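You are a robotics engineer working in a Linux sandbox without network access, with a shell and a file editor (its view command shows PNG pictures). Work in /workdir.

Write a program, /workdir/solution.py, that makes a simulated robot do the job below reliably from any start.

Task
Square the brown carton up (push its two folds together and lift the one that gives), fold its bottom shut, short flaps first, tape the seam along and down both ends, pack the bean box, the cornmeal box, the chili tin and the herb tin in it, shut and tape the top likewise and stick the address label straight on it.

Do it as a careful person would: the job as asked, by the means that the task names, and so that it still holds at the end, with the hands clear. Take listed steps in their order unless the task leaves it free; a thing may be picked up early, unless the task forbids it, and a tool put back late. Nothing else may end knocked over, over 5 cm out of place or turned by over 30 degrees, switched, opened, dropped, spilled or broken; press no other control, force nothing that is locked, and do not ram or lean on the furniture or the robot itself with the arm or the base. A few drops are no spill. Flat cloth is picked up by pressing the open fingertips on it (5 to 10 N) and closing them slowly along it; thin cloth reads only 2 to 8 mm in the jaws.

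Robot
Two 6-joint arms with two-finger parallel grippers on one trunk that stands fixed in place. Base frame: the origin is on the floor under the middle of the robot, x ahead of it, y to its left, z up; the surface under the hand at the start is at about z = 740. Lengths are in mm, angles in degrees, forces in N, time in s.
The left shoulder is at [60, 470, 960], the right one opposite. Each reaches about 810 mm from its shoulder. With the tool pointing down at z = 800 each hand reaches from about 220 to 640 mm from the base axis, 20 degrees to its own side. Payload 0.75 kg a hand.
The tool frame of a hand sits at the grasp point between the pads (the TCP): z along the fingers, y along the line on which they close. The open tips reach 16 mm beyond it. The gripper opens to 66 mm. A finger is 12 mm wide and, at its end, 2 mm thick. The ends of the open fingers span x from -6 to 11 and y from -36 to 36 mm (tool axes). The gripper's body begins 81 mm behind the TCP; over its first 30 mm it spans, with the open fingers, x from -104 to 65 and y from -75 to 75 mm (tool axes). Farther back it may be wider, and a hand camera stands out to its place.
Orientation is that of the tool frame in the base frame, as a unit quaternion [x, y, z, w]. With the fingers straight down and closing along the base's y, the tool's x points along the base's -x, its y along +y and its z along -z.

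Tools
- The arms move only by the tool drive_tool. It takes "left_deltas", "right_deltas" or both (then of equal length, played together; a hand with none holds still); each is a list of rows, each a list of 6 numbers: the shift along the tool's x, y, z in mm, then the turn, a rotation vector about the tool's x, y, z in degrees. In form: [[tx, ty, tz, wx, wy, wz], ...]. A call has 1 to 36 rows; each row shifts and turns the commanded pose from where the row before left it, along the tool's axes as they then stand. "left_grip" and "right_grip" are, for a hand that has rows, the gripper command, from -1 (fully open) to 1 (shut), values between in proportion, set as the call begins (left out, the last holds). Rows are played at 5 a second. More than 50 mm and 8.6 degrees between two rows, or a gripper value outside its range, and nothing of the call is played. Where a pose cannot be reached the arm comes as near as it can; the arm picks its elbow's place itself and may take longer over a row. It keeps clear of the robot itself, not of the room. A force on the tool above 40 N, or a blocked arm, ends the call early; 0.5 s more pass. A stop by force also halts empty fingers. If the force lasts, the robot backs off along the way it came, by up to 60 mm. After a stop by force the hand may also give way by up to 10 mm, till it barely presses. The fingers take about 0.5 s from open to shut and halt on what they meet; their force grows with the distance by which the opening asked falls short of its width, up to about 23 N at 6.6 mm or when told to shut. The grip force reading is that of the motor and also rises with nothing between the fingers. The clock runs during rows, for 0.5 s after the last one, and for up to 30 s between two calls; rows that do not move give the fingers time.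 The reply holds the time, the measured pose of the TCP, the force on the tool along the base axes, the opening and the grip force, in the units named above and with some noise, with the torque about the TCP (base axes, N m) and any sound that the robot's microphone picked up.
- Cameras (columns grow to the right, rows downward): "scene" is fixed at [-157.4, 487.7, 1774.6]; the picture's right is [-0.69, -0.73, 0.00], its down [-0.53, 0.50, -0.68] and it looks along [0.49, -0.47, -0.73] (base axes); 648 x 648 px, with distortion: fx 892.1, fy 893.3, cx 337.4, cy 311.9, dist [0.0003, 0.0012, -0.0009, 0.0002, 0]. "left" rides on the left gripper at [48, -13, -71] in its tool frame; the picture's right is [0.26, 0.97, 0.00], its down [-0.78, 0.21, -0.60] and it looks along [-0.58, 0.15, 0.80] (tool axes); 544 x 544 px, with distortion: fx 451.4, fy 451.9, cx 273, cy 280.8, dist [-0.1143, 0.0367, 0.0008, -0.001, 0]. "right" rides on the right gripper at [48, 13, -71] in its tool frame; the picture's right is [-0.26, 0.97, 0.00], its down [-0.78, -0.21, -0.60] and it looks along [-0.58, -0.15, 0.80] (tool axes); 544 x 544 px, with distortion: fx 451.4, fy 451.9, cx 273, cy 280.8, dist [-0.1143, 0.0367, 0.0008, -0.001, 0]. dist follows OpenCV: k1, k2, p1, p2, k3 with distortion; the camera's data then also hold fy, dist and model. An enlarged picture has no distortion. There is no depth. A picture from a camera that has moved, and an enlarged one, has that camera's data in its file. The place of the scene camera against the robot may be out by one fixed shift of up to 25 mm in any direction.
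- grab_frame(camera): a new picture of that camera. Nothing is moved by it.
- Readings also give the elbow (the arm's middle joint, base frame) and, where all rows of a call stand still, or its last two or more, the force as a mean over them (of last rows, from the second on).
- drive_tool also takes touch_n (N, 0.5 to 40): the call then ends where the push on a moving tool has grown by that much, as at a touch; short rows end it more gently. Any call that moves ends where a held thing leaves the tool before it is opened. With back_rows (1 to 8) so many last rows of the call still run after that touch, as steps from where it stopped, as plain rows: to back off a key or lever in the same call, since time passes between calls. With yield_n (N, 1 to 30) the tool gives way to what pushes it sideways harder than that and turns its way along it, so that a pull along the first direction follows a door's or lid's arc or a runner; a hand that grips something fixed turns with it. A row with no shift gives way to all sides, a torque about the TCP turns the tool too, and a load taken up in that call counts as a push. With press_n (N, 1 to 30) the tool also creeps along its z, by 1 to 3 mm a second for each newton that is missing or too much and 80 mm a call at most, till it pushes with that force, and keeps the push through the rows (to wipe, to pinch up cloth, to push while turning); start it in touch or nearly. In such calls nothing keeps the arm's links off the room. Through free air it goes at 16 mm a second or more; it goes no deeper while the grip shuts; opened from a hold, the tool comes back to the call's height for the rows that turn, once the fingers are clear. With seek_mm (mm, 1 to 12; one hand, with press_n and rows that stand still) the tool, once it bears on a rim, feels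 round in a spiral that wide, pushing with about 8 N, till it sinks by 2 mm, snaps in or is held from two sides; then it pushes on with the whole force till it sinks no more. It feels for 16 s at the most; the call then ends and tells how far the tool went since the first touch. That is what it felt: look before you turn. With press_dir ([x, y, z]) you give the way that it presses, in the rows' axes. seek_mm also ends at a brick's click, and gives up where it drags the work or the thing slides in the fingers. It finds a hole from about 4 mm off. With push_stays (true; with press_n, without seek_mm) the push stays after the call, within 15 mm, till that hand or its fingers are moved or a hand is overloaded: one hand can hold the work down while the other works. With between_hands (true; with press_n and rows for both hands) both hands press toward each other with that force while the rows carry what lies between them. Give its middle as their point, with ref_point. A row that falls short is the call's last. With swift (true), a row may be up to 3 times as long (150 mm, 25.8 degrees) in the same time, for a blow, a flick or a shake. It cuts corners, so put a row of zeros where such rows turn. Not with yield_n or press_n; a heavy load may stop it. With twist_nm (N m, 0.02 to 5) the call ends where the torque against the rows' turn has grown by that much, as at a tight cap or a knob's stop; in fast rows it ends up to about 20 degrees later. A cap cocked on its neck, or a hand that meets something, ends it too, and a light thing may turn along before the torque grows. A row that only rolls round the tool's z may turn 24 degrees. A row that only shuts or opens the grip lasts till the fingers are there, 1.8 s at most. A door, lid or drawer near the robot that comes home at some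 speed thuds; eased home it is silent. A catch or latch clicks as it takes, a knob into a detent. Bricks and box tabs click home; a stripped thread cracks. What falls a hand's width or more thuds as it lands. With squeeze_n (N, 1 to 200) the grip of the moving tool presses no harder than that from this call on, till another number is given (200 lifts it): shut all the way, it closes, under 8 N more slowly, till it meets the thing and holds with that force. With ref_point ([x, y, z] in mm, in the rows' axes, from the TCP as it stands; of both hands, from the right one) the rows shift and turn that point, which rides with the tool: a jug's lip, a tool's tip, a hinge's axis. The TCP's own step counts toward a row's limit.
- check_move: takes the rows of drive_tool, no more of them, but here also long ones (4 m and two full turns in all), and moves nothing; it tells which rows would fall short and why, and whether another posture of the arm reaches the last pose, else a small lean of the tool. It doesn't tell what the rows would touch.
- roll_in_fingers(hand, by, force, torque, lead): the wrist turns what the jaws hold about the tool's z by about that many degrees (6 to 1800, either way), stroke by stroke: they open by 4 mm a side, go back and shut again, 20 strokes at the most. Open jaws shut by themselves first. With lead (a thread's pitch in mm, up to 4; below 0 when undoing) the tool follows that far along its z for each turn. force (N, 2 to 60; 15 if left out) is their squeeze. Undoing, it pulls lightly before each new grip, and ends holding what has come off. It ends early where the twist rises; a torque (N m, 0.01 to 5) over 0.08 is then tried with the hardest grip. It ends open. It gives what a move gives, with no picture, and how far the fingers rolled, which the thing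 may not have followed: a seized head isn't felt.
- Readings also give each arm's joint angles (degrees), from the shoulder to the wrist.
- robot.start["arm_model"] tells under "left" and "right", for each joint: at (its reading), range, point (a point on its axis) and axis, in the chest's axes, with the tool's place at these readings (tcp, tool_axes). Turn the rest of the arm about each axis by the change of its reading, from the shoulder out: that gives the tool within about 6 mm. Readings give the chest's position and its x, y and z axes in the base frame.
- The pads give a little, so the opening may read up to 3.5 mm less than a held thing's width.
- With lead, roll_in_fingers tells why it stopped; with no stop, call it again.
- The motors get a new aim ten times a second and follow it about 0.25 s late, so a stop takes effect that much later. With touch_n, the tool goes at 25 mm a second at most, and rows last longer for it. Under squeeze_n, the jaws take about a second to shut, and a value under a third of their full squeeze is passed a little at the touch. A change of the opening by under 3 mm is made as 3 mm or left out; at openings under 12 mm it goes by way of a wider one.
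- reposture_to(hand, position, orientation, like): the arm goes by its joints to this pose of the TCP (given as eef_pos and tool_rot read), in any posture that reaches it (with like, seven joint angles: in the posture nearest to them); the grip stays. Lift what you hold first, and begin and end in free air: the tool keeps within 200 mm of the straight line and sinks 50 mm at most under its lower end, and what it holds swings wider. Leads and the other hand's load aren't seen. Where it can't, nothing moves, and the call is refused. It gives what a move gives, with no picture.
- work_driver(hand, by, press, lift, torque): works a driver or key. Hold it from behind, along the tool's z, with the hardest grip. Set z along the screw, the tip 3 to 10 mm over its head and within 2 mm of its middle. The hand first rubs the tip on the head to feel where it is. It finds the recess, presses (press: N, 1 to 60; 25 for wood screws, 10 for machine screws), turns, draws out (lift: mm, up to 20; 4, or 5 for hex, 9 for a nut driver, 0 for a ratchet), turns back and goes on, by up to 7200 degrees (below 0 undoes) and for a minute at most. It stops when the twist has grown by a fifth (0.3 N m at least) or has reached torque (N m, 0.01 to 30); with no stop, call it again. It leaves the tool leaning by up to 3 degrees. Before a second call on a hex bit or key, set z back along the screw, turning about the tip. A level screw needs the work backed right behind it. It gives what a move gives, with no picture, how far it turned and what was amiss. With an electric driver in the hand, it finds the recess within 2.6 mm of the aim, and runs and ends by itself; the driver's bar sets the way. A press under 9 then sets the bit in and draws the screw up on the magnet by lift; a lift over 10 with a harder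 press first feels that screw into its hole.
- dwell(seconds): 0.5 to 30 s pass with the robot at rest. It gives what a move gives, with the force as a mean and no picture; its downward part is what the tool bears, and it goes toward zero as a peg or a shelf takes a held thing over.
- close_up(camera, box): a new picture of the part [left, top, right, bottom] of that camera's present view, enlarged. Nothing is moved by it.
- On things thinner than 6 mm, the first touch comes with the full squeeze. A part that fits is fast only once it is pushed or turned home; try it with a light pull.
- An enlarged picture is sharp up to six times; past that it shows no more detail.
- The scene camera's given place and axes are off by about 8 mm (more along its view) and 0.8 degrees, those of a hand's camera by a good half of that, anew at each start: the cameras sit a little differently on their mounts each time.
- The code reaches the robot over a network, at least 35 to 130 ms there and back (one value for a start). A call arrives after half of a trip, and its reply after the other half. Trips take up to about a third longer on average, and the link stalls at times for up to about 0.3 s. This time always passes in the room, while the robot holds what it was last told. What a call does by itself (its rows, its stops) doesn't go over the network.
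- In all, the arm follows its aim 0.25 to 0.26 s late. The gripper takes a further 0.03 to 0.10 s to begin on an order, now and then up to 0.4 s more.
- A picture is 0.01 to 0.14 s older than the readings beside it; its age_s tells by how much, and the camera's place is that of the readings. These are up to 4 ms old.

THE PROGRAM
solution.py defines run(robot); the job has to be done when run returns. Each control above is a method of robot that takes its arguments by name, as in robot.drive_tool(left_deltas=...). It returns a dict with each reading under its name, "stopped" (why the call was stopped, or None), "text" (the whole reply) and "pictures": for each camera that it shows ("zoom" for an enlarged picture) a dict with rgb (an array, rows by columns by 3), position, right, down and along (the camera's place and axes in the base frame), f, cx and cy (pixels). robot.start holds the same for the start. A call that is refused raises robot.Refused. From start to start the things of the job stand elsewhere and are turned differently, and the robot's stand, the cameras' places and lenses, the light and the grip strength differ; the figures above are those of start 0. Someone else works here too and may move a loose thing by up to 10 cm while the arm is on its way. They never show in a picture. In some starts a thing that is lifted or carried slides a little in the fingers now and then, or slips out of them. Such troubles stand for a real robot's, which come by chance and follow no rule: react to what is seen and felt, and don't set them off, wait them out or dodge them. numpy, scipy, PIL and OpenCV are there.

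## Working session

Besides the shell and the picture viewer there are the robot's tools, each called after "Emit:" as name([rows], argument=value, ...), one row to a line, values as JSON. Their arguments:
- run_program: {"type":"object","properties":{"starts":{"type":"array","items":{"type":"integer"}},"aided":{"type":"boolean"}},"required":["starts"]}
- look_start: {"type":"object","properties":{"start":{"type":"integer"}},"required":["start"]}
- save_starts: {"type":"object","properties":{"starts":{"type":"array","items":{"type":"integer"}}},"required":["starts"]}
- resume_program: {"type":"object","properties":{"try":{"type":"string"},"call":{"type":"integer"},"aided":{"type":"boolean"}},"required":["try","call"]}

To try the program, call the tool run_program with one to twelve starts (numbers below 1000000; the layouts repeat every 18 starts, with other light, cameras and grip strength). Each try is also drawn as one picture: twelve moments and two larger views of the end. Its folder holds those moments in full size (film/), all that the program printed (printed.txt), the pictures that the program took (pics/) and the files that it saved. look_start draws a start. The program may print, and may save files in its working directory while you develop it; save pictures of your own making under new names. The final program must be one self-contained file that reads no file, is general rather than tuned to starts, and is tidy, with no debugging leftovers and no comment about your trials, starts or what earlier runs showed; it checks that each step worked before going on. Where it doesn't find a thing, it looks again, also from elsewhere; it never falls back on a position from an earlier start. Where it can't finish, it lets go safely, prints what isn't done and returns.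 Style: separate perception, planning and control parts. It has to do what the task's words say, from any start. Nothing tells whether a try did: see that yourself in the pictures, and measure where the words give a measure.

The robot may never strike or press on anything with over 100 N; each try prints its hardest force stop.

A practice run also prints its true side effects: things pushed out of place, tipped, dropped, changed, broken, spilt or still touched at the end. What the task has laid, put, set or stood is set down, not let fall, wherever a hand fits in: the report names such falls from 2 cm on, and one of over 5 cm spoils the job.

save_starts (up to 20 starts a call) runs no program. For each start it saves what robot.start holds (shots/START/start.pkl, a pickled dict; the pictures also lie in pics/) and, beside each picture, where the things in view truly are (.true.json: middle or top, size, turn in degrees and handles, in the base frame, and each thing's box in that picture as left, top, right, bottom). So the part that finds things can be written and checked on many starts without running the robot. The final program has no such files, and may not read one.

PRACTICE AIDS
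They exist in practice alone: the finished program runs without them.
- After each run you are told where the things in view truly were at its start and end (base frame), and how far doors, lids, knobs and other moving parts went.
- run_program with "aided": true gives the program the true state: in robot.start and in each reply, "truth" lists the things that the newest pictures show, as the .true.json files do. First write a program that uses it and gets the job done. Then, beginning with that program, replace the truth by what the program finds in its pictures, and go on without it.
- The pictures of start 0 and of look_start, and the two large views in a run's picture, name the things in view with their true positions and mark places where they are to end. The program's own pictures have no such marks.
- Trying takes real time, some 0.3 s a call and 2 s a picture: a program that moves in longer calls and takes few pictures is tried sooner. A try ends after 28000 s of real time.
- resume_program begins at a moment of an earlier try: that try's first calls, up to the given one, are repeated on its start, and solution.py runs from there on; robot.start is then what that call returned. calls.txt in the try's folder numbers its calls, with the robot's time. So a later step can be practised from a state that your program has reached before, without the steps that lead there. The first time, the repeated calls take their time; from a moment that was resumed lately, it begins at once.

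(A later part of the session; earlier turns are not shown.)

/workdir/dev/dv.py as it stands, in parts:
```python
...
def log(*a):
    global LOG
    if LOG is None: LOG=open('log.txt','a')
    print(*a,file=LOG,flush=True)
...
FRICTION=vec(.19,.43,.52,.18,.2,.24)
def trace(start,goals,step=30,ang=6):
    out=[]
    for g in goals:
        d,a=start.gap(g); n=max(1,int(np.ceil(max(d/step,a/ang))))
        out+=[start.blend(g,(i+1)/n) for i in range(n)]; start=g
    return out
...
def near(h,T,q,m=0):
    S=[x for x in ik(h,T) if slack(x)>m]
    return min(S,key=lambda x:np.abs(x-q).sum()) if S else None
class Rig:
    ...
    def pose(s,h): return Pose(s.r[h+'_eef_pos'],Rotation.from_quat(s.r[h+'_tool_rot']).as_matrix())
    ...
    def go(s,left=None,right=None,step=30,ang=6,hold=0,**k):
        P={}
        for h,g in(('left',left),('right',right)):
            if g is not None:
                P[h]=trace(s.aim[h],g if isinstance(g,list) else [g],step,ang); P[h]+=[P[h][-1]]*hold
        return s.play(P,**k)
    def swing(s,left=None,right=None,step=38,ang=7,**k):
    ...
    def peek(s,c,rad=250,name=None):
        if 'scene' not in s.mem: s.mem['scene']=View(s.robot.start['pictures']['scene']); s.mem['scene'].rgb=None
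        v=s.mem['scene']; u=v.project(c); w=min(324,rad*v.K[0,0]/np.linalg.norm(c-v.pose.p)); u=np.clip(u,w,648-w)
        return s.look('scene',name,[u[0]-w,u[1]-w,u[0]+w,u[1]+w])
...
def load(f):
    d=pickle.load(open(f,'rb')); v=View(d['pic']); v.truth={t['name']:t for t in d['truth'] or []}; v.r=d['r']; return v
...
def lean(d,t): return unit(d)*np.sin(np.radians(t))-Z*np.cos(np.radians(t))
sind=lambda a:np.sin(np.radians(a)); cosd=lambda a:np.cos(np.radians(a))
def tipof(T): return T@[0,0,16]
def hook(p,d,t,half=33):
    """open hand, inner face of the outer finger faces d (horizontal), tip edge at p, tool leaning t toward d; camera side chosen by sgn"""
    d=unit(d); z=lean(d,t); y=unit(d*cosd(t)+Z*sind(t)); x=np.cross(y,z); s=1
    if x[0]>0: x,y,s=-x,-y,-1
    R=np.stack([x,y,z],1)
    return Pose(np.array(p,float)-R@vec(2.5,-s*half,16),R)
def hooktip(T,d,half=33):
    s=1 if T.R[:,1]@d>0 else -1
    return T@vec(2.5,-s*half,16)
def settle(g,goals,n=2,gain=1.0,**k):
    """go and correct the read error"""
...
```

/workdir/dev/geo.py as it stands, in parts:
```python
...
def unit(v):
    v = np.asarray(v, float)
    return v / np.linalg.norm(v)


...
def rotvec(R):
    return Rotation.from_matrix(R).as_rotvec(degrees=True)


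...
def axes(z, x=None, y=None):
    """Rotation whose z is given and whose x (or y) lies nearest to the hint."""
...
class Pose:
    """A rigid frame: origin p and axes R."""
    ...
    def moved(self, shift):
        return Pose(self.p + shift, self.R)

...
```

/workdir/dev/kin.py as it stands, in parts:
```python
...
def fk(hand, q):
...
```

Emit:
resume_program(try="016_start11", call=6, aided=true)

```text
start 11: the program ran to its end; ended at 34 s after 17 calls; force stops 0; side effects: parcel is still touched; parcel back is still touched; parcel left is still touched; picture: runs/020_start11/film.png
truly, at the start (base frame, mm): brown carton middle [372.0, -107.0, 742.0], turned -90.0 degrees; bean box middle [430.0, 91.0, 760.0], turned -176.0 degrees; brown carton inside top [327.0, -107.0, 818.0], turned -90.0 degrees; cornmeal box middle [554.0, 62.0, 760.0], turned -156.0 degrees; chili tin middle [297.0, 93.0, 760.0], turned 0.0 degrees; herb tin middle [383.0, 175.0, 760.0], turned -113.0 degrees; address label middle [502.0, 193.0, 815.0], turned -90.0 degrees; label feeder middle [528.0, 193.0, 777.0], turned -90.0 degrees; brown carton left bottom flap middle [287.0, -72.0, 748.0], turned to 0.0 degrees (shut 90.0, open 0.0); brown carton left wall middle [372.0, -72.0, 748.0], turned to 2.0 degrees (shut 90.0, open 0.0); brown carton front bottom flap middle [283.0, -107.0, 742.0], turned to 0.0 degrees (shut 90.0, open 0.0); brown carton back wall middle [372.0, -257.0, 751.0], turned to 178.0 degrees (shut 90.0, open 0.0); brown carton back bottom flap middle [283.0, -257.0, 751.0], turned to 0.0 degrees (shut 90.0, open 0.0); brown carton left top flap middle [457.0, -72.0, 748.0], turned to 0.0 degrees (shut 90.0, open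 0.0); brown carton front top flap middle [461.0, -107.0, 742.0], turned to 0.0 degrees (shut 90.0, open 0.0); wooden tray middle [347.0, 440.0, 752.0], turned -90.0 degrees
truly, at the end (base frame, mm): brown carton middle [383.0, -109.0, 742.0], turned -90.0 degrees; bean box middle [430.0, 91.0, 760.0], turned -176.0 degrees; brown carton inside top [338.0, -109.0, 818.0], turned -90.0 degrees; cornmeal box middle [554.0, 62.0, 760.0], turned -156.0 degrees; chili tin middle [297.0, 93.0, 760.0], turned 0.0 degrees; herb tin middle [383.0, 175.0, 760.0], turned -113.0 degrees; address label middle [502.0, 193.0, 815.0], turned -90.0 degrees; brown carton left wall middle [383.0, -73.0, 756.0], turned to 8.4 degrees (shut 90.0, open 0.0); brown carton back wall middle [383.0, -257.0, 767.0], turned to 171.6 degrees (shut 90.0, open 0.0); brown carton left top flap middle [468.0, -72.0, 756.0], turned to 0.0 degrees (shut 90.0, open 0.0); brown carton left bottom flap middle [298.0, -73.0, 756.0], turned to 0.0 degrees (shut 90.0, open 0.0); brown carton right bottom flap middle [299.0, -293.0, 753.0], turned to -0.0 degrees (shut 90.0, open 0.0); brown carton back top flap middle [472.0, -257.0, 767.0], turned to 0.0 degrees (shut 90.0, open 0.0); brown carton back bottom flap middle [295.0, -257.0, 767.0], turned to 0.0 degrees (shut 90.0, open 0.0); brown carton front bottom flap middle [294.0, -109.0, 742.0], turned to 0.0 degrees (shut 90.0, open 0.0); red tape gun middle [391.0, -495.0, 769.0], turned 5.0 degrees
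truly, parts that move: brown carton left bottom flap turns from 90 (shut) to 0 (open) degrees: 0 at the start, 0 to 0 on the way, 0 at the end; brown carton left wall turns from 90 (shut) to 0 (open) degrees: 2 at the start, 2 to 8.9 on the way, 8.4 at the end; brown carton front bottom flap turns from 90 (shut) to 0 (open) degrees: 0 at the start, 0 to 0 on the way, 0 at the end; brown carton back wall turns from 90 (shut) to 0 (open) degrees: 178 at the start, 171.1 to 178 on the way, 171.6 at the end; brown carton back bottom flap turns from 90 (shut) to 0 (open) degrees: 0 at the start, 0 to 0 on the way, 0 at the end; brown carton left top flap turns from 90 (shut) to 0 (open) degrees: 0 at the start, 0 to 0 on the way, 0 at the end; brown carton front top flap turns from 90 (shut) to 0 (open) degrees: 0 at the start, 0 to 0 on the way, 0 at the end; brown carton back top flap turns from 90 (shut) to 0 (open) degrees: 0 at the start, 0 to 0 on the way, 0 at the end
```

```bash
cd /workdir && ./last 4 400
```

```text
/workdir/runs/020_start11
#7 l [375. -17. 766.] e [ 0.6 -1.1  1.7] [-0.  0.  0.] F [-3.  4.  2.] M [0.03, 0.04, -0.01] op 66.1 q [54 51 66 11 50 47]
#7 r [ 373. -349.  776.] e [-1.5 -0.9  0.4] [-0.  0.  0.] F [-3. -1.  1.] M [-0.01, 0.02, 0.08] op 66.1 q [ 12  20 126  27  33 -10]
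#8 l [375. -16. 763.] e [ 1.3 -1.   0.6] [-0. -0. -0.] F [ 0. -0.  1.] M [-0.04, -0.01, -0.02] op 66.1 q [54 51 66 11 49 47]
#8 r [ 374. -349.  775.] e [-2.2 -1.3 -0.7] [-0.  0.  0.] F [-4. -1.  1.] M [-0.01, 0.02, 0.08] op 66.1 q [ 12  20 126  27  33 -10]
#9 l [374. -15. 762.] e [ 1.  -0.3 -1.4] [ 0. -0.  0.] F [ 3. -4.  1.] M [0.07, 0.02, -0.02] op 65.8 q [54 51 67 11 49 47]
#9 r [ 375. -348.  776.] e [-2.  -1.  -1.1] [-0.  0.  0.] F [-3. -1.  0.] M [-0.02, -0.03, 0.02] op 66.1 q [ 12  20 126  27  33 -10]
#10 l [376. -24. 764.] e [3.2 2.6 1.2] [0. 0. 0.] F [-4.  8.  3.] M [0.04, -0.04, 0.0] op 66.1 q [54 53 62 11 52 48]
#10 r [ 376. -340.  775.] e [-1.2 -4.8 -1.5] [-0.  0. -0.] F [-3. -3.  1.] M [-0.02, 0.0, -0.01] op 66.1 q [ 14  20 125  26  33  -8]
#11 l [380. -26. 764.] e [ 6.4 10.9  0.5] [1. 0. 0.] F [-7. 15.  7.] M [0.3, 0.07, 0.0] op 66.1 q [54 54 60 10 54 49]
#11 r [ 378. -340.  775.] e [  1.2 -15.4  -1.6] [-1.  1. -1.] F [ -5. -11.   5.] M [-0.34, -0.01, -0.03] op 66.1 q [ 14  21 125  26  33  -6]
#12 r [ 378. -339.  793.] e [  1.  -16.3  -4.1] [-1.  1. -1.] F [ 0. -9. -3.] M [-0.15, -0.04, -0.02] op 66.1 q [ 14  18 125  23  36  -3]
   ANG 2.0 [375.0, -107.0, 747.0] 3 [377.6   2.4   2.6] [ 374.2 -367.4   27.1]
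#14 l [383. -26. 763.] e [14.9 18.3  0.1] [2. 0. 1.] F [-8. 21.  9.] M [0.43, 0.06, 0.01] op 66.1 q [54 55 58  9 55 51]
#14 r [ 382. -338.  793.] e [  5.1 -26.7  -4.1] [-1.  1. -2.] F [ -3. -16.   2.] M [-0.33, 0.0, -0.03] op 66.1 q [ 14  18 124  22  35  -1]
   ANG 8.9 [378.0, -108.0, 742.0] 0 [379.5   2.1   2.4] [ 378.  -366.7   27.3]
#16 l [384. -27. 763.] e [18.5 23.8 -0.4] [3. 1. 1.] F [-10.  26.  13.] M [0.63, 0.11, -0.02] op 66.1 q [54 56 56  8 57 51]
#16 r [ 384. -339.  792.] e [  7.3 -35.3  -5. ] [-2.  1. -3.] F [ -3. -21.   3.] M [-0.47, 0.06, 0.02] op 66.1 q [ 14  18 123  22  35   0]
   ANG 8.6 [379.0, -108.0, 742.0] 0 [381.1   1.8   2.3] [ 379.8 -367.    26.6]
#18 l [387. -28. 763.] e [22.4 28.1 -0.7] [3. 1. 2.] F [-11.  30.  15.] M [0.8, 0.1, -0.04] op 66.1 q [54 57 55  8 58 52]
#18 r [ 387. -339.  791.] e [  9.9 -42.7  -5.7] [-2.  1. -3.] F [ -3. -25.   3.] M [-0.59, 0.06, 0.03] op 66.1 q [ 14  19 123  21  35   1]
   ANG 8.5 [381.0, -109.0, 742.0] 0 [383.4   1.3   2.3] [ 382.2 -367.5   26.1]
#20 l [388. -28. 762.] e [25.  31.9 -0.9] [4. 1. 2.] F [-12.  33.  17.] M [0.88, 0.16, -0.05] op 66.1 q [54 57 53  7 59 52]
#20 r [ 389. -339.  790.] e [ 11.9 -48.5  -6.4] [-2.  1. -4.] F [ -3. -29.   4.] M [-0.62, 0.16, 0.11] op 66.1 q [ 15  19 123  20  35   2]
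   ANG 8.4 [383.0, -109.0, 742.0] 0 [384.6   1.3   2.3] [ 383.8 -367.8   25.5]
```

```bash
cd /workdir
cat > dev/fitk.py <<'E'
from dv import *
import glob
D=[]
for f in glob.glob('runs/*/loads.pkl'):
    with open(f,'rb') as F:
        while True:
            try: D.append(pickle.load(F))
            except EOFError: break
def jac(h,q):
    T=fk(h,q)[0]; J=np.zeros((6,6))
    for i in range(6):
        d=q.copy(); d[i]+=.01; U=fk(h,d)[0]
        J[:3,i]=(U.p-T.p)/1000/np.radians(.01); J[3:,i]=np.radians(rotvec(U.R@T.R.T))/np.radians(.01)
    return J
A=[];B=[]
for h,qc,q,F,M,c,m in D:
    qm=near(h,m,q,-9)
    if qm is None: continue
    t=jac(h,q).T@np.r_[F,M]; A.append(qm-qc);B.append(t)
A=np.array(A);B=np.array(B)
np.set_printoptions(precision=2)
for i in range(6):
    p=np.polyfit(B[:,i],A[:,i],1); print(i,'deg/Nm',p,'res',np.std(A[:,i]-np.polyval(p,B[:,i])).round(2),'range',B[:,i].min().round(1),B[:,i].max().round(1))
E
./py dev/fitk.py
cat > dev/exp.py <<'E'
from dv import *
def run(robot):
    g=Rig(robot,('020_start11',15)); c=vec(372,-150,800); zl,zr=g.mem['z']
    L=lambda y,z,t=15:hook((372,y,z),-Y,t)
    R=lambda y,z,t=15:hook((372,y,z),Y,t)
    def ang():
        g.peek(c,260); t=g.truth; log('   ANG',t['brown carton left wall']['now'],t['brown carton']['centre'],t['brown carton']['tilt'], hooktip(g.pose('left'),-Y)-[0,0,zl],hooktip(g.pose('right'),Y)-[0,0,zr])
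    g.go(left=L(-2,zl+2),right=R(-362,zr+28),step=3); ang()
    g.go(left=L(10,zl+2),right=R(-385,zr+28),step=3); ang()
    g.go(left=L(10,zl+2),hold=25); ang()
E
```

```text
0 deg/Nm [ 0.77 -0.16] res 0.22 range -8.9 0.1
1 deg/Nm [ 0.29 -0.29] res 0.37 range -2.6 1.3
2 deg/Nm [ 0.29 -0.03] res 0.29 range -2.1 6.0
3 deg/Nm [ 0.85 -0.12] res 0.26 range -3.6 0.0
4 deg/Nm [0.36 0.24] res 0.2 range -1.0 6.9
5 deg/Nm [-4.75 -0.18] res 0.27 range -0.1 0.0
```

Emit:
resume_program(try="020_start11", call=15, aided=true)

```text
start 11: the program ran to its end; ended at 36 s after 6 calls; force stops 0; side effects: none; picture: runs/021_start11/film.png
truly, at the start (base frame, mm): brown carton middle [372.0, -107.0, 742.0], turned -90.0 degrees; bean box middle [430.0, 91.0, 760.0], turned -176.0 degrees; brown carton inside top [327.0, -107.0, 818.0], turned -90.0 degrees; cornmeal box middle [554.0, 62.0, 760.0], turned -156.0 degrees; chili tin middle [297.0, 93.0, 760.0], turned 0.0 degrees; herb tin middle [383.0, 175.0, 760.0], turned -113.0 degrees; address label middle [502.0, 193.0, 815.0], turned -90.0 degrees; label feeder middle [528.0, 193.0, 777.0], turned -90.0 degrees; brown carton left bottom flap middle [287.0, -72.0, 748.0], turned to 0.0 degrees (shut 90.0, open 0.0); brown carton left wall middle [372.0, -72.0, 748.0], turned to 2.0 degrees (shut 90.0, open 0.0); brown carton front bottom flap middle [283.0, -107.0, 742.0], turned to 0.0 degrees (shut 90.0, open 0.0); brown carton back wall middle [372.0, -257.0, 751.0], turned to 178.0 degrees (shut 90.0, open 0.0); brown carton back bottom flap middle [283.0, -257.0, 751.0], turned to 0.0 degrees (shut 90.0, open 0.0); brown carton left top flap middle [457.0, -72.0, 748.0], turned to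 0.0 degrees (shut 90.0, open 0.0); brown carton front top flap middle [461.0, -107.0, 742.0], turned to 0.0 degrees (shut 90.0, open 0.0); wooden tray middle [347.0, 440.0, 752.0], turned -90.0 degrees
truly, at the end (base frame, mm): brown carton middle [373.0, -106.0, 742.0], turned -91.0 degrees; bean box middle [430.0, 91.0, 760.0], turned -176.0 degrees; brown carton inside top [329.0, -105.0, 818.0], turned -91.0 degrees; cornmeal box middle [554.0, 62.0, 760.0], turned -156.0 degrees; chili tin middle [297.0, 93.0, 760.0], turned 0.0 degrees; herb tin middle [383.0, 175.0, 760.0], turned -113.0 degrees; address label middle [502.0, 193.0, 815.0], turned -90.0 degrees; brown carton left wall middle [374.0, -70.0, 748.0], turned to 2.0 degrees (shut 90.0, open 0.0); brown carton left top flap middle [459.0, -72.0, 748.0], turned to 0.0 degrees (shut 90.0, open 0.0); brown carton left bottom flap middle [289.0, -69.0, 748.0], turned to 0.0 degrees (shut 90.0, open 0.0); brown carton back wall middle [371.0, -255.0, 751.0], turned to 178.0 degrees (shut 90.0, open 0.0); brown carton right bottom flap middle [285.0, -289.0, 744.0], turned to -0.0 degrees (shut 90.0, open 0.0); brown carton right top flap middle [455.0, -292.0, 744.0], turned to -0.0 degrees (shut 90.0, open 0.0); brown carton front top flap middle [462.0, -107.0, 742.0], turned to 0.0 degrees (shut 90.0, open 0.0); brown carton front bottom flap middle [284.0, -104.0, 742.0], turned to 0.0 degrees (shut 90.0, open 0.0); brown carton back bottom flap middle [282.0, -254.0, 751.0], turned to 0.0 degrees (shut 90.0, open 0.0)
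truly, parts that move: brown carton left bottom flap turns from 90 (shut) to 0 (open) degrees: 0 at the start, 0 to 0 on the way, 0 at the end; brown carton left wall turns from 90 (shut) to 0 (open) degrees: 2 at the start, 2 to 8.9 on the way, 2 at the end; brown carton front bottom flap turns from 90 (shut) to 0 (open) degrees: 0 at the start, 0 to 0 on the way, 0 at the end; brown carton back wall turns from 90 (shut) to 0 (open) degrees: 178 at the start, 171.1 to 178 on the way, 178 at the end; brown carton back bottom flap turns from 90 (shut) to 0 (open) degrees: 0 at the start, 0 to 0 on the way, 0 at the end; brown carton left top flap turns from 90 (shut) to 0 (open) degrees: 0 at the start, 0 to 0 on the way, 0 at the end; brown carton front top flap turns from 90 (shut) to 0 (open) degrees: 0 at the start, 0 to 0 on the way, 0 at the end; brown carton back top flap turns from 90 (shut) to 0 (open) degrees: 0 at the start, 0 to 0 on the way, 0 at the end
```

```bash
cd /workdir && ./last 4 400; tail -5 runs/020_start11/calls.txt | cut -c1-200
```

```text
/workdir/runs/021_start11
#16 l [382. -25. 764.] e [7.7 4.9 0.4] [ 1. -0.  1.] F [ 5. -3.  3.] M [0.26, -0.01, -0.06] op 66.1 q [54 54 61 10 53 49]
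#16 r [ 372. -339.  790.] e [-2.3 -4.7 -3.5] [-1.  1. -0.] F [ 4. -1. -3.] M [-0.08, -0.05, -0.01] op 66.1 q [ 14  18 126  24  35  -5]
   ANG 6.1 [375.0, -107.0, 743.0] 1 [379.4   3.1   2.6] [ 369.2 -367.    24.9]
#18 l [376. -18. 762.] e [ 1.3 -0.8 -2. ] [0. 0. 0.] F [ 4. -6. -1.] M [0.03, -0.03, -0.01] op 65.8 q [54 52 65 11 50 48]
#18 r [ 369. -357.  791.] e [-5.3  0.1 -2.7] [-0.  1.  0.] F [ 3.  1. -2.] M [0.0, -0.06, -0.03] op 66.1 q [ 11  17 127  25  36  -9]
   ANG 2.0 [373.0, -106.0, 742.0] 0 [373.1   9.3   0. ] [ 366.3 -385.1   25.5]
#20 l [376. -18. 762.] e [ 1.  -0.1 -2. ] [0. 0. 0.] F [ 4. -5. -1.] M [-0.05, -0.06, 0.02] op 66.1 q [54 52 65 11 50 47]
   ANG 2.0 [373.0, -106.0, 742.0] 0 [372.8  10.    0.1] [ 365.8 -385.4   25.7]
19 30.8 s close_up
20 33.4 s drive_tool
21 33.5 s close_up
22 33.5 s close_up
23 33.6 s close_up
```

```bash
cd /workdir && python - <<'E'
s=open('dev/dv.py').read()
s=s.replace("def trace(","""SOFT=vec(.77,.29,.29,.85,.4,1.0)
def jac(h,q):
    T=fk(h,q)[0]; J=np.zeros((6,6))
    for i in range(6):
        d=q.copy(); d[i]+=.01; U=fk(h,d)[0]
        J[:3,i]=(U.p-T.p)/1000/np.radians(.01); J[3:,i]=np.radians(rotvec(U.R@T.R.T))/np.radians(.01)
    return J
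def pushing(h,T,F,at=None,q=None):
    '''pose to command so that the tool, held at T, pushes with F (N) at point at'''
    q=near(h,T,vec(0,30,90,0,60,0) if q is None else q); F=np.array(F,float)
    at=tipof(T) if at is None else at
    return fk(h,q+SOFT*(jac(h,q).T@np.r_[F,np.cross((at-T.p)/1000,F)]))[0]
def trace(""")
s+='''
def corner(p,d,t):
    """closed hand, side edge toward d, camera side toward d; tip corner at p"""
    d=unit(d); R=axes(lean(d,t),x=d); return Pose(np.array(p,float)-R@vec(8,0,16),R)
def cornertip(T): return T@vec(8,0,16)
'''
open('dev/dv.py','w').write(s)
E
cat > dev/exp.py <<'E'
from dv import *
def run(robot):
    g=Rig(robot,('016_start11',6)); c=vec(372,-150,800); zl,zr=g.mem['z']
    L=lambda y,z,t=27:corner((355,y,z),-Y,t)
    R=lambda y,z,t=15:hook((360,y,z),Y,t)
    def ang():
        g.peek(c,280); t=g.truth; log('   ANG',t['brown carton left wall']['now'],t['brown carton']['centre'],t['brown carton']['tilt'], cornertip(g.pose('left'))-[0,0,zl],hooktip(g.pose('right'),Y)-[0,0,zr])
    g.go(left=g.aim['left'].moved(Z*80),grip={'left':1})
    g.swing(left=L(12,840)); g.go(left=L(12,765))
    g.go(left=L(12,725),step=2,touch_n=3); zl=cornertip(g.pose('left'))[2]; log(zl); g.mem['z']=zl,zr
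    off=settle(g,dict(left=L(12,zl+2.5),right=R(-376,zr+10)))
    a,b=off['left'],off['right']
    def at(phi,F,dz=0):
        l=L(2,zl+2.5).moved(a); r=R(-367+150*(cosd(2)-cosd(phi)),zr+10+150*(sind(phi)-sind(2))).moved(b)
        d=unit(vec(0,220+150*cosd(phi),-150*sind(phi)))
        return pushing('left',l,-d*F,q=g.qa['left']),pushing('right',r,d*F,hooktip(r,Y),q=g.qa['right'])
    def through(*S,**k):
        P=[at(*s) for s in S]; g.go(left=[p[0] for p in P],right=[p[1] for p in P],**k); ang()
    through((2,3),(2,10),step=3,hold=2)
    through((6,14),(10,22),step=3,hold=5)
    through((15,10),(20,8),(30,6),(45,5),step=6,hold=2)
    through((55,5),(65,5),(75,5),step=6,hold=2)
E
```

```text
(no output)
```

Emit:
resume_program(try="016_start11", call=6, aided=true)

```text
start 11: the program ran to its end; ended at 40 s after 15 calls; force stops 0; side effects: none; picture: runs/022_start11/film.png
truly, at the start (base frame, mm): brown carton middle [372.0, -107.0, 742.0], turned -90.0 degrees; bean box middle [430.0, 91.0, 760.0], turned -176.0 degrees; brown carton inside top [327.0, -107.0, 818.0], turned -90.0 degrees; cornmeal box middle [554.0, 62.0, 760.0], turned -156.0 degrees; chili tin middle [297.0, 93.0, 760.0], turned 0.0 degrees; herb tin middle [383.0, 175.0, 760.0], turned -113.0 degrees; address label middle [502.0, 193.0, 815.0], turned -90.0 degrees; label feeder middle [528.0, 193.0, 777.0], turned -90.0 degrees; brown carton left bottom flap middle [287.0, -72.0, 748.0], turned to 0.0 degrees (shut 90.0, open 0.0); brown carton left wall middle [372.0, -72.0, 748.0], turned to 2.0 degrees (shut 90.0, open 0.0); brown carton front bottom flap middle [283.0, -107.0, 742.0], turned to 0.0 degrees (shut 90.0, open 0.0); brown carton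 back wall middle [372.0, -257.0, 751.0], turned to 178.0 degrees (shut 90.0, open 0.0); brown carton back bottom flap middle [283.0, -257.0, 751.0], turned to 0.0 degrees (shut 90.0, open 0.0); brown carton left top flap middle [457.0, -72.0, 748.0], turned to 0.0 degrees (shut 90.0, open 0.0); brown carton front top flap middle [461.0, -107.0, 742.0], turned to 0.0 degrees (shut 90.0, open 0.0); wooden tray middle [347.0, 440.0, 752.0], turned -90.0 degrees
truly, at the end (base frame, mm): brown carton middle [374.0, -92.0, 742.0], turned -91.0 degrees; bean box middle [430.0, 91.0, 760.0], turned -176.0 degrees; brown carton inside top [329.0, -91.0, 818.0], turned -91.0 degrees; cornmeal box middle [554.0, 62.0, 760.0], turned -156.0 degrees; chili tin middle [297.0, 93.0, 760.0], turned 0.0 degrees; herb tin middle [383.0, 175.0, 760.0], turned -113.0 degrees; address label middle [502.0, 193.0, 815.0], turned -90.0 degrees; brown carton left wall middle [374.0, -56.0, 748.0], turned to 2.0 degrees (shut 90.0, open 0.0); brown carton left bottom flap middle [289.0, -55.0, 748.0], turned to 0.0 degrees (shut 90.0, open 0.0); brown carton front bottom flap middle [285.0, -90.0, 742.0], turned to 0.0 degrees (shut 90.0, open 0.0); brown carton left top flap middle [459.0, -58.0, 748.0], turned to 0.0 degrees (shut 90.0, open 0.0); brown carton front top flap middle [462.0, -93.0, 742.0], turned to 0.0 degrees (shut 90.0, open 0.0); brown carton back wall middle [371.0, -241.0, 751.0], turned to 178.0 degrees (shut 90.0, open 0.0); brown carton back bottom flap middle [282.0, -240.0, 751.0], turned to 0.0 degrees (shut 90.0, open 0.0); brown carton back top flap middle [460.0, -243.0, 751.0], turned to 0.0 degrees (shut 90.0, open 0.0); brown carton right bottom flap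 middle [286.0, -275.0, 744.0], turned to -0.0 degrees (shut 90.0, open 0.0)
truly, parts that move: brown carton left bottom flap turns from 90 (shut) to 0 (open) degrees: 0 at the start, 0 to 0 on the way, 0 at the end; brown carton left wall turns from 90 (shut) to 0 (open) degrees: 2 at the start, 2 to 2 on the way, 2 at the end; brown carton front bottom flap turns from 90 (shut) to 0 (open) degrees: 0 at the start, 0 to 0 on the way, 0 at the end; brown carton back wall turns from 90 (shut) to 0 (open) degrees: 178 at the start, 178 to 178 on the way, 178 at the end; brown carton back bottom flap turns from 90 (shut) to 0 (open) degrees: 0 at the start, 0 to 0 on the way, 0 at the end; brown carton left top flap turns from 90 (shut) to 0 (open) degrees: 0 at the start, 0 to 0 on the way, 0 at the end; brown carton front top flap turns from 90 (shut) to 0 (open) degrees: 0 at the start, 0 to 0 on the way, 0 at the end; brown carton back top flap turns from 90 (shut) to 0 (open) degrees: 0 at the start, 0 to 0 on the way, 0 at the end
```

```bash
cd /workdir && ./last 4 400
```

```text
/workdir/runs/022_start11
#7 l [374. -10. 850.] e [-0.2  1.2 -7. ] [ 1.  1. -0.] F [ 0. -0. -2.] M [-0.05, -0.03, -0.03] op 0.0 q [53 43 64 10 61 49]
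#8 l [352.  27. 846.] e [-2.8  1.  -4.5] [ 0.  0. -1.] F [ 4. -4. -2.] M [0.02, 0.0, -0.04] op 0.0 q [ 50  31  91  27  40 121]
#9 l [355.  27. 777.] e [0.2 0.3 1.8] [-0. -0. -0.] F [ 0. -0.  1.] M [0.08, 0.04, 0.0] op 0.0 q [ 50  39  92  34  31 113]
#10 l [353.  29. 759.] e [-1.7  3.  23.8] [ 1.  0. -0.] F [ 0.  1. -1.] M [-0.03, -0.04, -0.02] op 0.0 q [ 50  41  92  35  30 111]
    {'stopped': "stopped in row 10 (left hand): the force on the tool changed by as much as was asked; t
748.6508021529525
#11 l [355.  26. 761.] e [-0.2 -0.2 -0.7] [-0.  0.  0.] F [-1.  2. -1.] M [0.04, 0.06, -0.01] op 0.0 q [ 50  41  92  36  29 110]
#11 r [ 358. -351.  772.] e [-5.  -2.5 -4.3] [-0.  1. -0.] F [ 2. -0.  1.] M [-0.03, 0.05, -0.03] op 66.1 q [ 12  19 129  28  31 -11]
#12 l [355.  26. 762.] e [-0.1 -0.8 -0.9] [-0.  0.  0.] F [-2.  1. -1.] M [0.0, -0.03, 0.04] op 0.0 q [ 50  41  92  36  29 110]
#12 r [ 362. -349.  775.] e [-5.8 -2.9 -5.3] [-0.  1.  0.] F [-2. -1.  0.] M [0.0, -0.05, 0.01] op 66.1 q [ 13  19 128  27  33 -10]
#13 l [355.  26. 762.] e [-0.3 -1.7 -0.7] [-1.  0.  0.] F [ 1. -2. -3.] M [0.02, 0.0, 0.05] op 0.0 q [ 50  41  92  37  29 110]
#13 r [ 362. -348.  776.] e [-6.5 -2.9 -5.6] [-0.  1.  0.] F [-1. -0. -1.] M [0.01, -0.05, 0.02] op 66.1 q [ 13  19 128  27  33 -10]
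#14 l [344.  -2. 772.] e [ 2.3 -0.3 -1.1] [-0. -0.  1.] F [ 0.  0. -1.] M [0.05, 0.05, -0.01] op 0.0 q [ 53  41  89  35  29 113]
#14 r [ 360. -325.  778.] e [-5.  -4.  -5.2] [-0.  1. -1.] F [-2. -1.  0.] M [-0.03, -0.02, -0.03] op 66.1 q [ 16  19 127  28  33  -8]
   ANG 2.0 [373.0, -92.0, 742.0] 0 [344.2 -16.7  13. ] [ 357.7 -352.7   12.3]
#16 l [327. -23. 784.] e [ 2.   1.4 -4.5] [0. 0. 1.] F [ 1. -0. -2.] M [0.0, 0.03, -0.04] op 0.0 q [ 55  41  88  36  29 113]
#16 r [ 354. -304.  800.] e [-5.3 -4.  -6.6] [-0.  1. -0.] F [-0. -1. -3.] M [0.0, -0.09, 0.01] op 66.1 q [ 20  16 126  27  36  -4]
   ANG 2.0 [374.0, -92.0, 742.0] 0 [326.9 -38.3  25.2] [ 352.7 -331.6   33.7]
#18 l [349.   8. 770.] e [-1.3  1.  -0.3] [-0.  0.  0.] F [-1. -0.  1.] M [-0.05, -0.01, 0.04] op 0.0 q [ 51  41  90  35  30 113]
#18 r [ 360. -288.  875.] e [-5.1 -3.8 -7.8] [-1.  1.  1.] F [-0. -0. -3.] M [0.02, -0.01, 0.02] op 66.1 q [ 23   6 120  19  49   9]
   ANG 2.0 [374.0, -92.0, 742.0] 0 [348.6  -6.9  11.2] [ 357.5 -316.3  108.7]
#20 l [349.   9. 769.] e [-1.9  2.2 -2.4] [0. 0. 0.] F [-1.  1.  0.] M [-0.04, -0.07, 0.03] op 0.0 q [ 51  41  90  34  30 113]
#20 r [ 360. -223.  913.] e [-3.4 -5.  -6.8] [-1.  1.  0.] F [-3. -2. -0.] M [0.04, -0.05, 0.05] op 66.1 q [ 32   7 110  16  56  23]
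   ANG 2.0 [374.0, -92.0, 742.0] 0 [349.1  -5.8  10.4] [ 357.7 -251.   147.5]
```

View /workdir/pics/a.jpg

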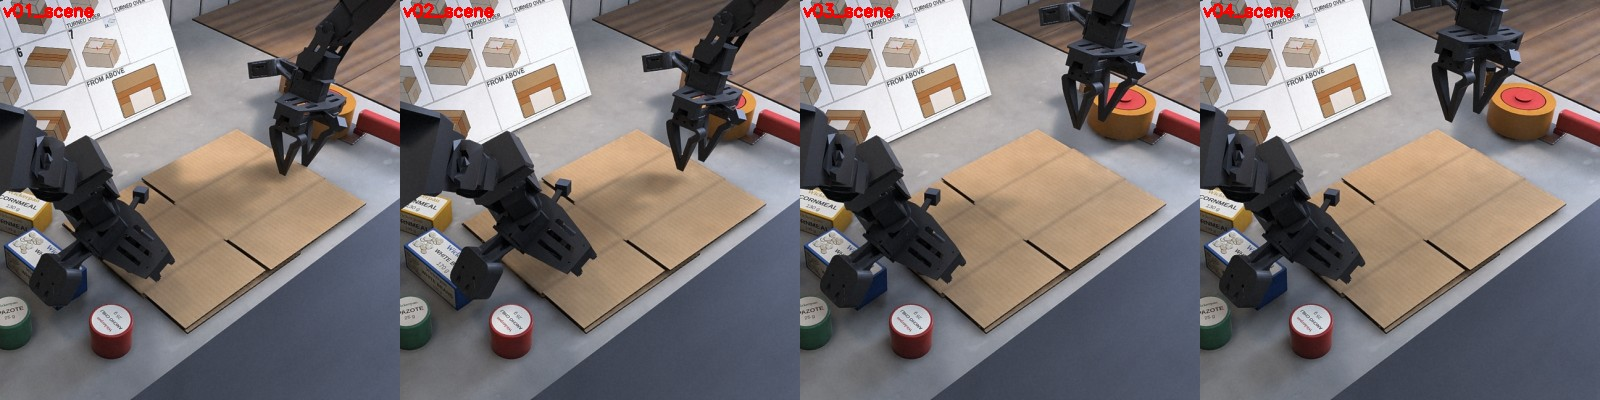

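```bash
cd /workdir && cat >> dev/dv.py <<'E'
def flat(p,d,t):
    """closed hand, flat face toward d, camera away from the robot... tip middle at p"""
    return hook(p,d,t,0)
def mid(T): return T@vec(2.5,0,16)
E
cat > dev/exp.py <<'E'
from dv import *
def run(robot):
    g=Rig(robot); c=vec(372,-150,800)
    L=lambda y,z,t=27:flat((350,y,z),-Y,t)
    R=lambda y,z,t=15:hook((355,y,z),Y,t)
    def ang():
        g.peek(c,280); t=g.truth; log('   ANG',t['brown carton left wall']['now'],t['brown carton']['centre'],t['brown carton']['tilt'], mid(g.pose('left'))-[0,0,zl],hooktip(g.pose('right'),Y)-[0,0,zr])
    g.swing(left=L(16,860),right=R(-382,860),grip={'left':1})
    g.go(left=L(16,755),right=R(-382,755))
    g.go(left=L(16,732),right=R(-382,734),step=3,hold=2)
    zl=mid(g.pose('left'))[2]; zr=hooktip(g.pose('right'),Y)[2]; log(zl,zr); g.mem['z']=zl,zr
    off=settle(g,dict(left=L(10,zl+1),right=R(-376,zr+10)))
    a,b=off['left'],off['right']; g.mem['off']=a,b
    def at(phi,F,dz=0):
        l=L(5,zl+1).moved(a); r=R(-367+150*(cosd(2)-cosd(phi)),zr+10+150*(sind(phi)-sind(2))).moved(b)
        d=unit(vec(0,220+150*cosd(phi),150*sind(phi)))
        return pushing('left',l,-d*F*[1,1,-1]-Z*1,q=g.qa['left']),pushing('right',r,d*F*[1,1,-1],hooktip(r,Y),q=g.qa['right'])
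    def through(*S,**k):
        P=[at(*s) for s in S]; g.go(left=[p[0] for p in P],right=[p[1] for p in P],**k); ang()
    g.go(left=L(1,zl+1).moved(a),right=R(-363,zr+10).moved(b),step=3,hold=2)
    through((2,10),step=3,hold=2)
    through((6,14),(10,22),step=3,hold=5)
    through((15,10),(20,8),(30,6),(45,5),step=6,hold=2)
    through((55,5),(65,5),(75,5),step=6,hold=2)
E
```

```text
(no output)
```

Emit:
run_program(starts=[11], aided=true)

```text
start 11: the program ran to its end; ended at 27 s after 15 calls; force stops 0; side effects: parcel back is still touched; parcel left is still touched; picture: runs/023_start11/film.png
truly, at the start (base frame, mm): brown carton middle [372.0, -107.0, 742.0], turned -90.0 degrees; bean box middle [430.0, 91.0, 760.0], turned -176.0 degrees; brown carton inside top [327.0, -107.0, 818.0], turned -90.0 degrees; cornmeal box middle [554.0, 62.0, 760.0], turned -156.0 degrees; chili tin middle [297.0, 93.0, 760.0], turned 0.0 degrees; herb tin middle [383.0, 175.0, 760.0], turned -113.0 degrees; address label middle [502.0, 193.0, 815.0], turned -90.0 degrees; label feeder middle [528.0, 193.0, 777.0], turned -90.0 degrees; brown carton left bottom flap middle [287.0, -72.0, 748.0], turned to 0.0 degrees (shut 90.0, open 0.0); brown carton left wall middle [372.0, -72.0, 748.0], turned to 2.0 degrees (shut 90.0, open 0.0); brown carton front bottom flap middle [283.0, -107.0, 742.0], turned to 0.0 degrees (shut 90.0, open 0.0); brown carton back wall middle [372.0, -257.0, 751.0], turned to 178.0 degrees (shut 90.0, open 0.0); brown carton back bottom flap middle [283.0, -257.0, 751.0], turned to 0.0 degrees (shut 90.0, open 0.0); brown carton left top flap middle [457.0, -72.0, 748.0], turned to 0.0 degrees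 (shut 90.0, open 0.0); brown carton front top flap middle [461.0, -107.0, 742.0], turned to 0.0 degrees (shut 90.0, open 0.0); wooden tray middle [347.0, 440.0, 752.0], turned -90.0 degrees
truly, at the end (base frame, mm): brown carton middle [367.0, -110.0, 743.0], turned -90.0 degrees; bean box middle [430.0, 91.0, 760.0], turned -176.0 degrees; cornmeal box middle [554.0, 62.0, 760.0], turned -156.0 degrees; chili tin middle [297.0, 93.0, 760.0], turned 0.0 degrees; herb tin middle [383.0, 175.0, 760.0], turned -113.0 degrees; address label middle [502.0, 193.0, 815.0], turned -90.0 degrees; brown carton left wall middle [367.0, -16.0, 819.0], turned to 76.5 degrees (shut 90.0, open 0.0); brown carton back wall middle [368.0, -146.0, 892.0], turned to 103.5 degrees (shut 90.0, open 0.0); brown carton left bottom flap middle [282.0, -17.0, 819.0], turned to 0.0 degrees (shut 90.0, open 0.0); brown carton right wall middle [368.0, -240.0, 817.0], turned to 76.5 degrees (shut 90.0, open 0.0); brown carton back bottom flap middle [279.0, -146.0, 893.0], turned to 0.0 degrees (shut 90.0, open 0.0); brown carton left top flap middle [452.0, -16.0, 818.0], turned to 0.0 degrees (shut 90.0, open 0.0); brown carton right bottom flap middle [283.0, -240.0, 817.0], turned to -0.0 degrees (shut 90.0, open 0.0); brown carton back top flap middle [457.0, -145.0, 892.0], turned to 0.0 degrees (shut 90.0, open 0.0); brown carton right top flap middle [453.0, -239.0, 816.0], turned to -0.0 degrees (shut 90.0, open 0.0); brown carton front bottom flap middle [278.0, -111.0, 743.0], turned to 0.0 degrees (shut 90.0, open 0.0)
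truly, parts that move: brown carton left bottom flap turns from 90 (shut) to 0 (open) degrees: 0 at the start, 0 to 0 on the way, 0 at the end; brown carton left wall turns from 90 (shut) to 0 (open) degrees: 2 at the start, 2 to 76.5 on the way, 76.5 at the end; brown carton front bottom flap turns from 90 (shut) to 0 (open) degrees: 0 at the start, 0 to 0 on the way, 0 at the end; brown carton back wall turns from 90 (shut) to 0 (open) degrees: 178 at the start, 103.5 to 178 on the way, 103.5 at the end; brown carton back bottom flap turns from 90 (shut) to 0 (open) degrees: 0 at the start, 0 to 0 on the way, 0 at the end; brown carton left top flap turns from 90 (shut) to 0 (open) degrees: 0 at the start, 0 to 0 on the way, 0 at the end; brown carton front top flap turns from 90 (shut) to 0 (open) degrees: 0 at the start, 0 to 0 on the way, 0 at the end; brown carton back top flap turns from 90 (shut) to 0 (open) degrees: 0 at the start, 0 to 0 on the way, 0 at the end
```

```bash
cd /workdir && ./last 4 400
```

```text
/workdir/runs/023_start11
#1 l [353.  24. 874.] e [ 0.8  0.3 -0.8] [ 1. -0. -0.] F [1. 0. 2.] M [0.05, -0.01, -0.08] op 0.0 q [50 29 89 23 43 36]
#1 r [ 356. -353.  883.] e [-1.3  1.  -1. ] [ 1.  0. -0.] F [ 3.  1. -1.] M [-0.02, 0.02, -0.01] op 66.1 q [ 12   1 126  19  51   0]
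#2 l [353.  25. 769.] e [0.7 1.4 0. ] [ 1. -0.  0.] F [ 0. -0.  2.] M [0.02, 0.04, 0.0] op 0.0 q [50 40 91 32 31 25]
#2 r [ 357. -352.  780.] e [-0.8  2.2  0.7] [1. 0. 0.] F [1. 0. 1.] M [-0.01, 0.03, 0.0] op 66.1 q [ 12  17 130  30  32 -14]
#3 l [351.  25. 751.] e [-1.4  1.5  5. ] [ 1.  0. -0.] F [-10.  13.  14.] M [0.02, -0.02, 0.03] op 0.0 q [50 42 91 35 29 21]
#3 r [ 357. -353.  766.] e [-0.9  1.4  7.7] [ 1.  0. -0.] F [-9. -7. 35.] M [-1.24, 0.58, -0.07] op 65.5 q [ 11  20 131  33  29 -17]
736.9676619898469 741.1252812528126
#4 l [357.  18. 754.] e [4.4 1.2 2. ] [ 1. -1.  0.] F [-2.  3.  1.] M [-0.01, -0.06, 0.01] op 0.0 q [50 43 90 33 29 23]
#4 r [ 353. -345.  772.] e [-4.3  3.2 -3.1] [1. 1. 0.] F [-1. -0. -2.] M [-0.02, -0.05, -0.01] op 66.1 q [ 13  19 130  30  31 -13]
#5 l [353.  16. 753.] e [ 5.2 -0.1  2.5] [ 0. -1.  0.] F [ 1. -0.  1.] M [-0.07, -0.05, -0.01] op 0.0 q [51 43 90 34 29 23]
#5 r [ 360. -348.  777.] e [-1.5  3.8 -1.2] [1. 0. 0.] F [-0.  0. -3.] M [0.01, -0.08, -0.01] op 66.1 q [ 12  18 129  29  32 -12]
#6 l [353.  17. 752.] e [ 5.3 -0.3  1.9] [ 0. -1.  0.] F [ 2. -2.  5.] M [0.03, 0.06, -0.05] op 0.0 q [51 43 90 35 28 22]
#6 r [ 359. -348.  776.] e [-0.3  4.5 -0.6] [ 1.  0. -0.] F [ 2. -0. -0.] M [0.01, 0.06, -0.02] op 66.1 q [ 12  18 130  31  31 -14]
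#7 l [354.  14. 751.] e [7.2 5.6 1.6] [ 1. -0.  0.] F [-6. 12.  9.] M [0.09, 0.0, -0.03] op 0.0 q [51 43 89 32 30 25]
#7 r [ 362. -339.  777.] e [2.6 0.5 0.5] [ 1. -0. -1.] F [-3. -4.  1.] M [-0.06, 0.03, 0.01] op 66.1 q [ 14  18 129  30  31 -11]
#8 l [356.  13. 752.] e [21.8 18.4 -6.8] [ 2. -0.  2.] F [ 1. 11.  2.] M [0.2, 0.18, -0.13] op 0.0 q [51 43 89 33 29 24]
#8 r [ 362. -339.  777.] e [  5.8 -10.2  -1.7] [ 0. -0. -2.] F [  2. -12.  -2.] M [-0.26, 0.06, -0.09] op 66.1 q [ 14  18 129  30  31 -12]
   ANG 2.0 [374.0, -104.0, 742.0] 0 [353.4   5.9   0.2] [ 359.7 -366.3   11.3]
#10 l [352.  10. 752.] e [ 33.6  38.4 -22.3] [4. 1. 3.] F [ 1. 20. -2.] M [0.41, 0.04, -0.11] op 0.0 q [51 43 89 33 29 23]
#10 r [ 361. -339.  797.] e [  9.6 -29.6  -4.2] [-1. -0. -4.] F [  0. -23.  -0.] M [-0.6, -0.03, -0.09] op 66.1 q [ 14  15 129  28  34  -8]
   ANG 9.9 [371.0, -107.0, 742.0] 0 [349.3   3.    0.2] [ 358.2 -366.    31.8]
#12 l [349.  10. 752.] e [ 7.   6.6 -4.2] [ 1. -0.  0.] F [ 2. -0.  3.] M [0.05, 0.01, -0.07] op 0.0 q [52 43 89 34 29 23]
#12 r [ 358. -298.  876.] e [ 2.3 -6.7 -1.5] [ 0.  0. -0.] F [ 0. -5. -1.] M [-0.14, -0.05, -0.01] op 66.1 q [ 21   5 123  20  48   8]
   ANG 44.6 [368.0, -109.0, 742.0] 0 [346.3   2.4   0.2] [ 355.8 -325.9  110.5]
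#14 l [349.  10. 752.] e [ 5.7  7.2 -5.5] [1. 0. 0.] F [ 2. -0.  2.] M [0.06, 0.02, -0.06] op 0.0 q [52 43 89 34 29 23]
#14 r [ 355. -228.  916.] e [ 0.5 -3.   0.2] [ 0.  0. -0.] F [-3. -4.  0.] M [-0.04, -0.03, 0.02] op 66.1 q [ 32   5 113  16  54  22]
   ANG 76.5 [367.0, -110.0, 743.0] 0 [346.2   2.7   0.3] [ 352.7 -255.6  150. ]
```

View /workdir/pics/a.jpg

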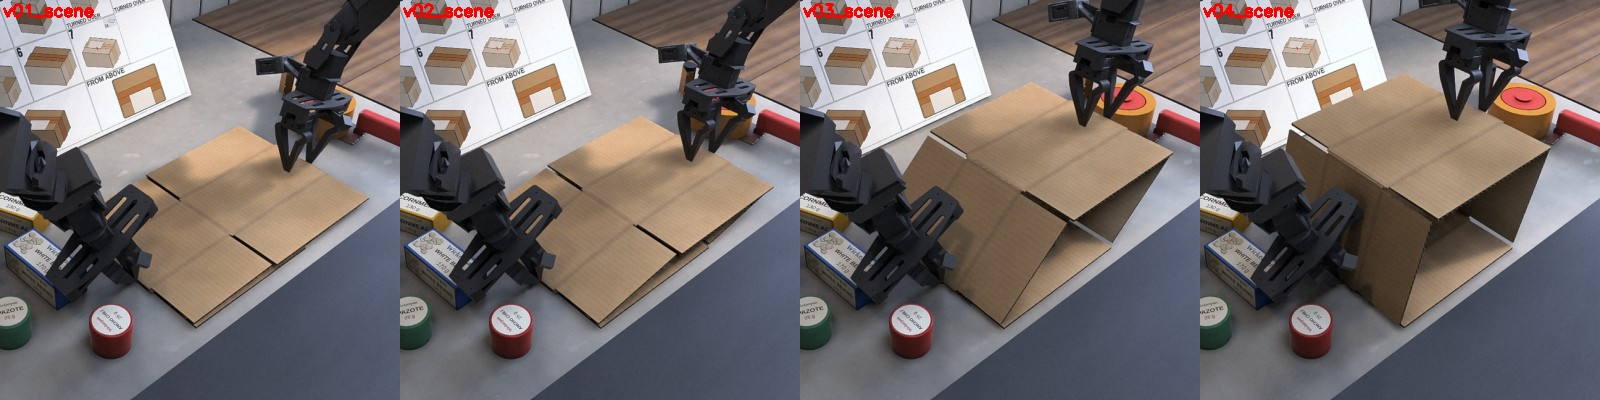

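```bash
cd /workdir
cat > dev/exp.py <<'E'
from dv import *
def run(robot):
    g=Rig(robot,('023_start11',15)); c=vec(372,-130,800); zl,zr=g.mem['z']; a,b=g.mem['off']
    L=lambda y,z,t=27:flat((350,y,z),-Y,t)
    R=lambda y,z,t=15:hook((362,y,z),Y,t)
    def ang():
        g.peek(c,280); t=g.truth; log('   ANG',t['brown carton left wall']['now'],t['brown carton']['centre'],t['brown carton']['tilt'],hooktip(g.pose('right'),Y)-[0,0,zr])
    C=lambda phi,dy=0,dz=0:R(-217-150*cosd(phi)+dy,zr+5+150*sind(phi)+dz)
    g.go(right=C(70,0,0),step=4); ang()
    g.go(right=C(60,0,0),step=4); ang()
    g.go(right=C(76,0,0),step=4); ang()
    g.go(right=C(76,0,-17),step=4); ang()
    g.go(left=[L(40,800),L(90,900)])
    ang()
    for phi in (90,105):
        g.go(right=[C(p,0,-17) for p in range(80,phi+1,5)],step=5,hold=3); ang()
    g.go(right=[C(p,-3,-8) for p in range(100,65,-5)],step=5,hold=3); ang()
    g.go(right=C(70,-30,50),hold=20); ang()
E
```

```text
(no output)
```

Emit:
resume_program(try="023_start11", call=15, aided=true)

```text
start 11: the program ran to its end; ended at 57 s after 18 calls; force stops 0; side effects: none; picture: runs/024_start11/film.png
truly, at the start (base frame, mm): brown carton middle [372.0, -107.0, 742.0], turned -90.0 degrees; bean box middle [430.0, 91.0, 760.0], turned -176.0 degrees; brown carton inside top [327.0, -107.0, 818.0], turned -90.0 degrees; cornmeal box middle [554.0, 62.0, 760.0], turned -156.0 degrees; chili tin middle [297.0, 93.0, 760.0], turned 0.0 degrees; herb tin middle [383.0, 175.0, 760.0], turned -113.0 degrees; address label middle [502.0, 193.0, 815.0], turned -90.0 degrees; label feeder middle [528.0, 193.0, 777.0], turned -90.0 degrees; brown carton left bottom flap middle [287.0, -72.0, 748.0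], turned to 0.0 degrees (shut 90.0, open 0.0); brown carton left wall middle [372.0, -72.0, 748.0], turned to 2.0 degrees (shut 90.0, open 0.0); brown carton front bottom flap middle [283.0, -107.0, 742.0], turned to 0.0 degrees (shut 90.0, open 0.0); brown carton back wall middle [372.0, -257.0, 751.0], turned to 178.0 degrees (shut 90.0, open 0.0); brown carton back bottom flap middle [283.0, -257.0, 751.0], turned to 0.0 degrees (shut 90.0, open 0.0); brown carton left top flap middle [457.0, -72.0, 748.0], turned to 0.0 degrees (shut 90.0, open 0.0); brown carton front top flap middle [461.0, -107.0, 742.0], turned to 0.0 degrees (shut 90.0, open 0.0); wooden tray middle [347.0, 440.0, 752.0], turned -90.0 degrees
truly, at the end (base frame, mm): brown carton middle [372.0, -47.0, 742.0], turned -88.0 degrees; bean box middle [430.0, 93.0, 760.0], turned -178.0 degrees; brown carton inside top [327.0, -48.0, 818.0], turned -88.0 degrees; cornmeal box middle [554.0, 62.0, 760.0], turned -156.0 degrees; chili tin middle [297.0, 93.0, 760.0], turned 0.0 degrees; herb tin middle [383.0, 175.0, 760.0], turned -113.0 degrees; address label middle [502.0, 193.0, 815.0], turned -90.0 degrees; brown carton left wall middle [370.0, -1.0, 783.0], turned to 30.1 degrees (shut 90.0, open 0.0); brown carton back wall middle [376.0, -176.0, 821.0], turned to 149.9 degrees (shut 90.0, open 0.0); brown carton left bottom flap middle [285.0, -4.0, 783.0], turned to -0.0 degrees (shut 90.0, open 0.0); brown carton back bottom flap middle [288.0, -179.0, 821.0], turned to 0.0 degrees (shut 90.0, open 0.0); brown carton right wall middle [378.0, -222.0, 780.0], turned to 30.1 degrees (shut 90.0, open 0.0); brown carton left top flap middle [455.0, 3.0, 783.0], turned to 0.0 degrees (shut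 90.0, open 0.0); brown carton back top flap middle [465.0, -173.0, 821.0], turned to 0.0 degrees (shut 90.0, open 0.0); brown carton right bottom flap middle [293.0, -225.0, 780.0], turned to -0.0 degrees (shut 90.0, open 0.0); brown carton right top flap middle [463.0, -219.0, 780.0], turned to -0.0 degrees (shut 90.0, open 0.0)
truly, parts that move: brown carton left bottom flap turns from 90 (shut) to 0 (open) degrees: 0 at the start, 0 to 0 on the way, -0 at the end; brown carton left wall turns from 90 (shut) to 0 (open) degrees: 2 at the start, 2 to 76.7 on the way, 30.1 at the end; brown carton front bottom flap turns from 90 (shut) to 0 (open) degrees: 0 at the start, 0 to 0 on the way, 0 at the end; brown carton back wall turns from 90 (shut) to 0 (open) degrees: 178 at the start, 103.3 to 178 on the way, 149.9 at the end; brown carton back bottom flap turns from 90 (shut) to 0 (open) degrees: 0 at the start, 0 to 0 on the way, 0 at the end; brown carton left top flap turns from 90 (shut) to 0 (open) degrees: 0 at the start, 0 to 0 on the way, 0 at the end; brown carton front top flap turns from 90 (shut) to 0 (open) degrees: 0 at the start, 0 to 0.1 on the way, 0.1 at the end; brown carton back top flap turns from 90 (shut) to 0 (open) degrees: 0 at the start, 0 to 0 on the way, 0 at the end
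```

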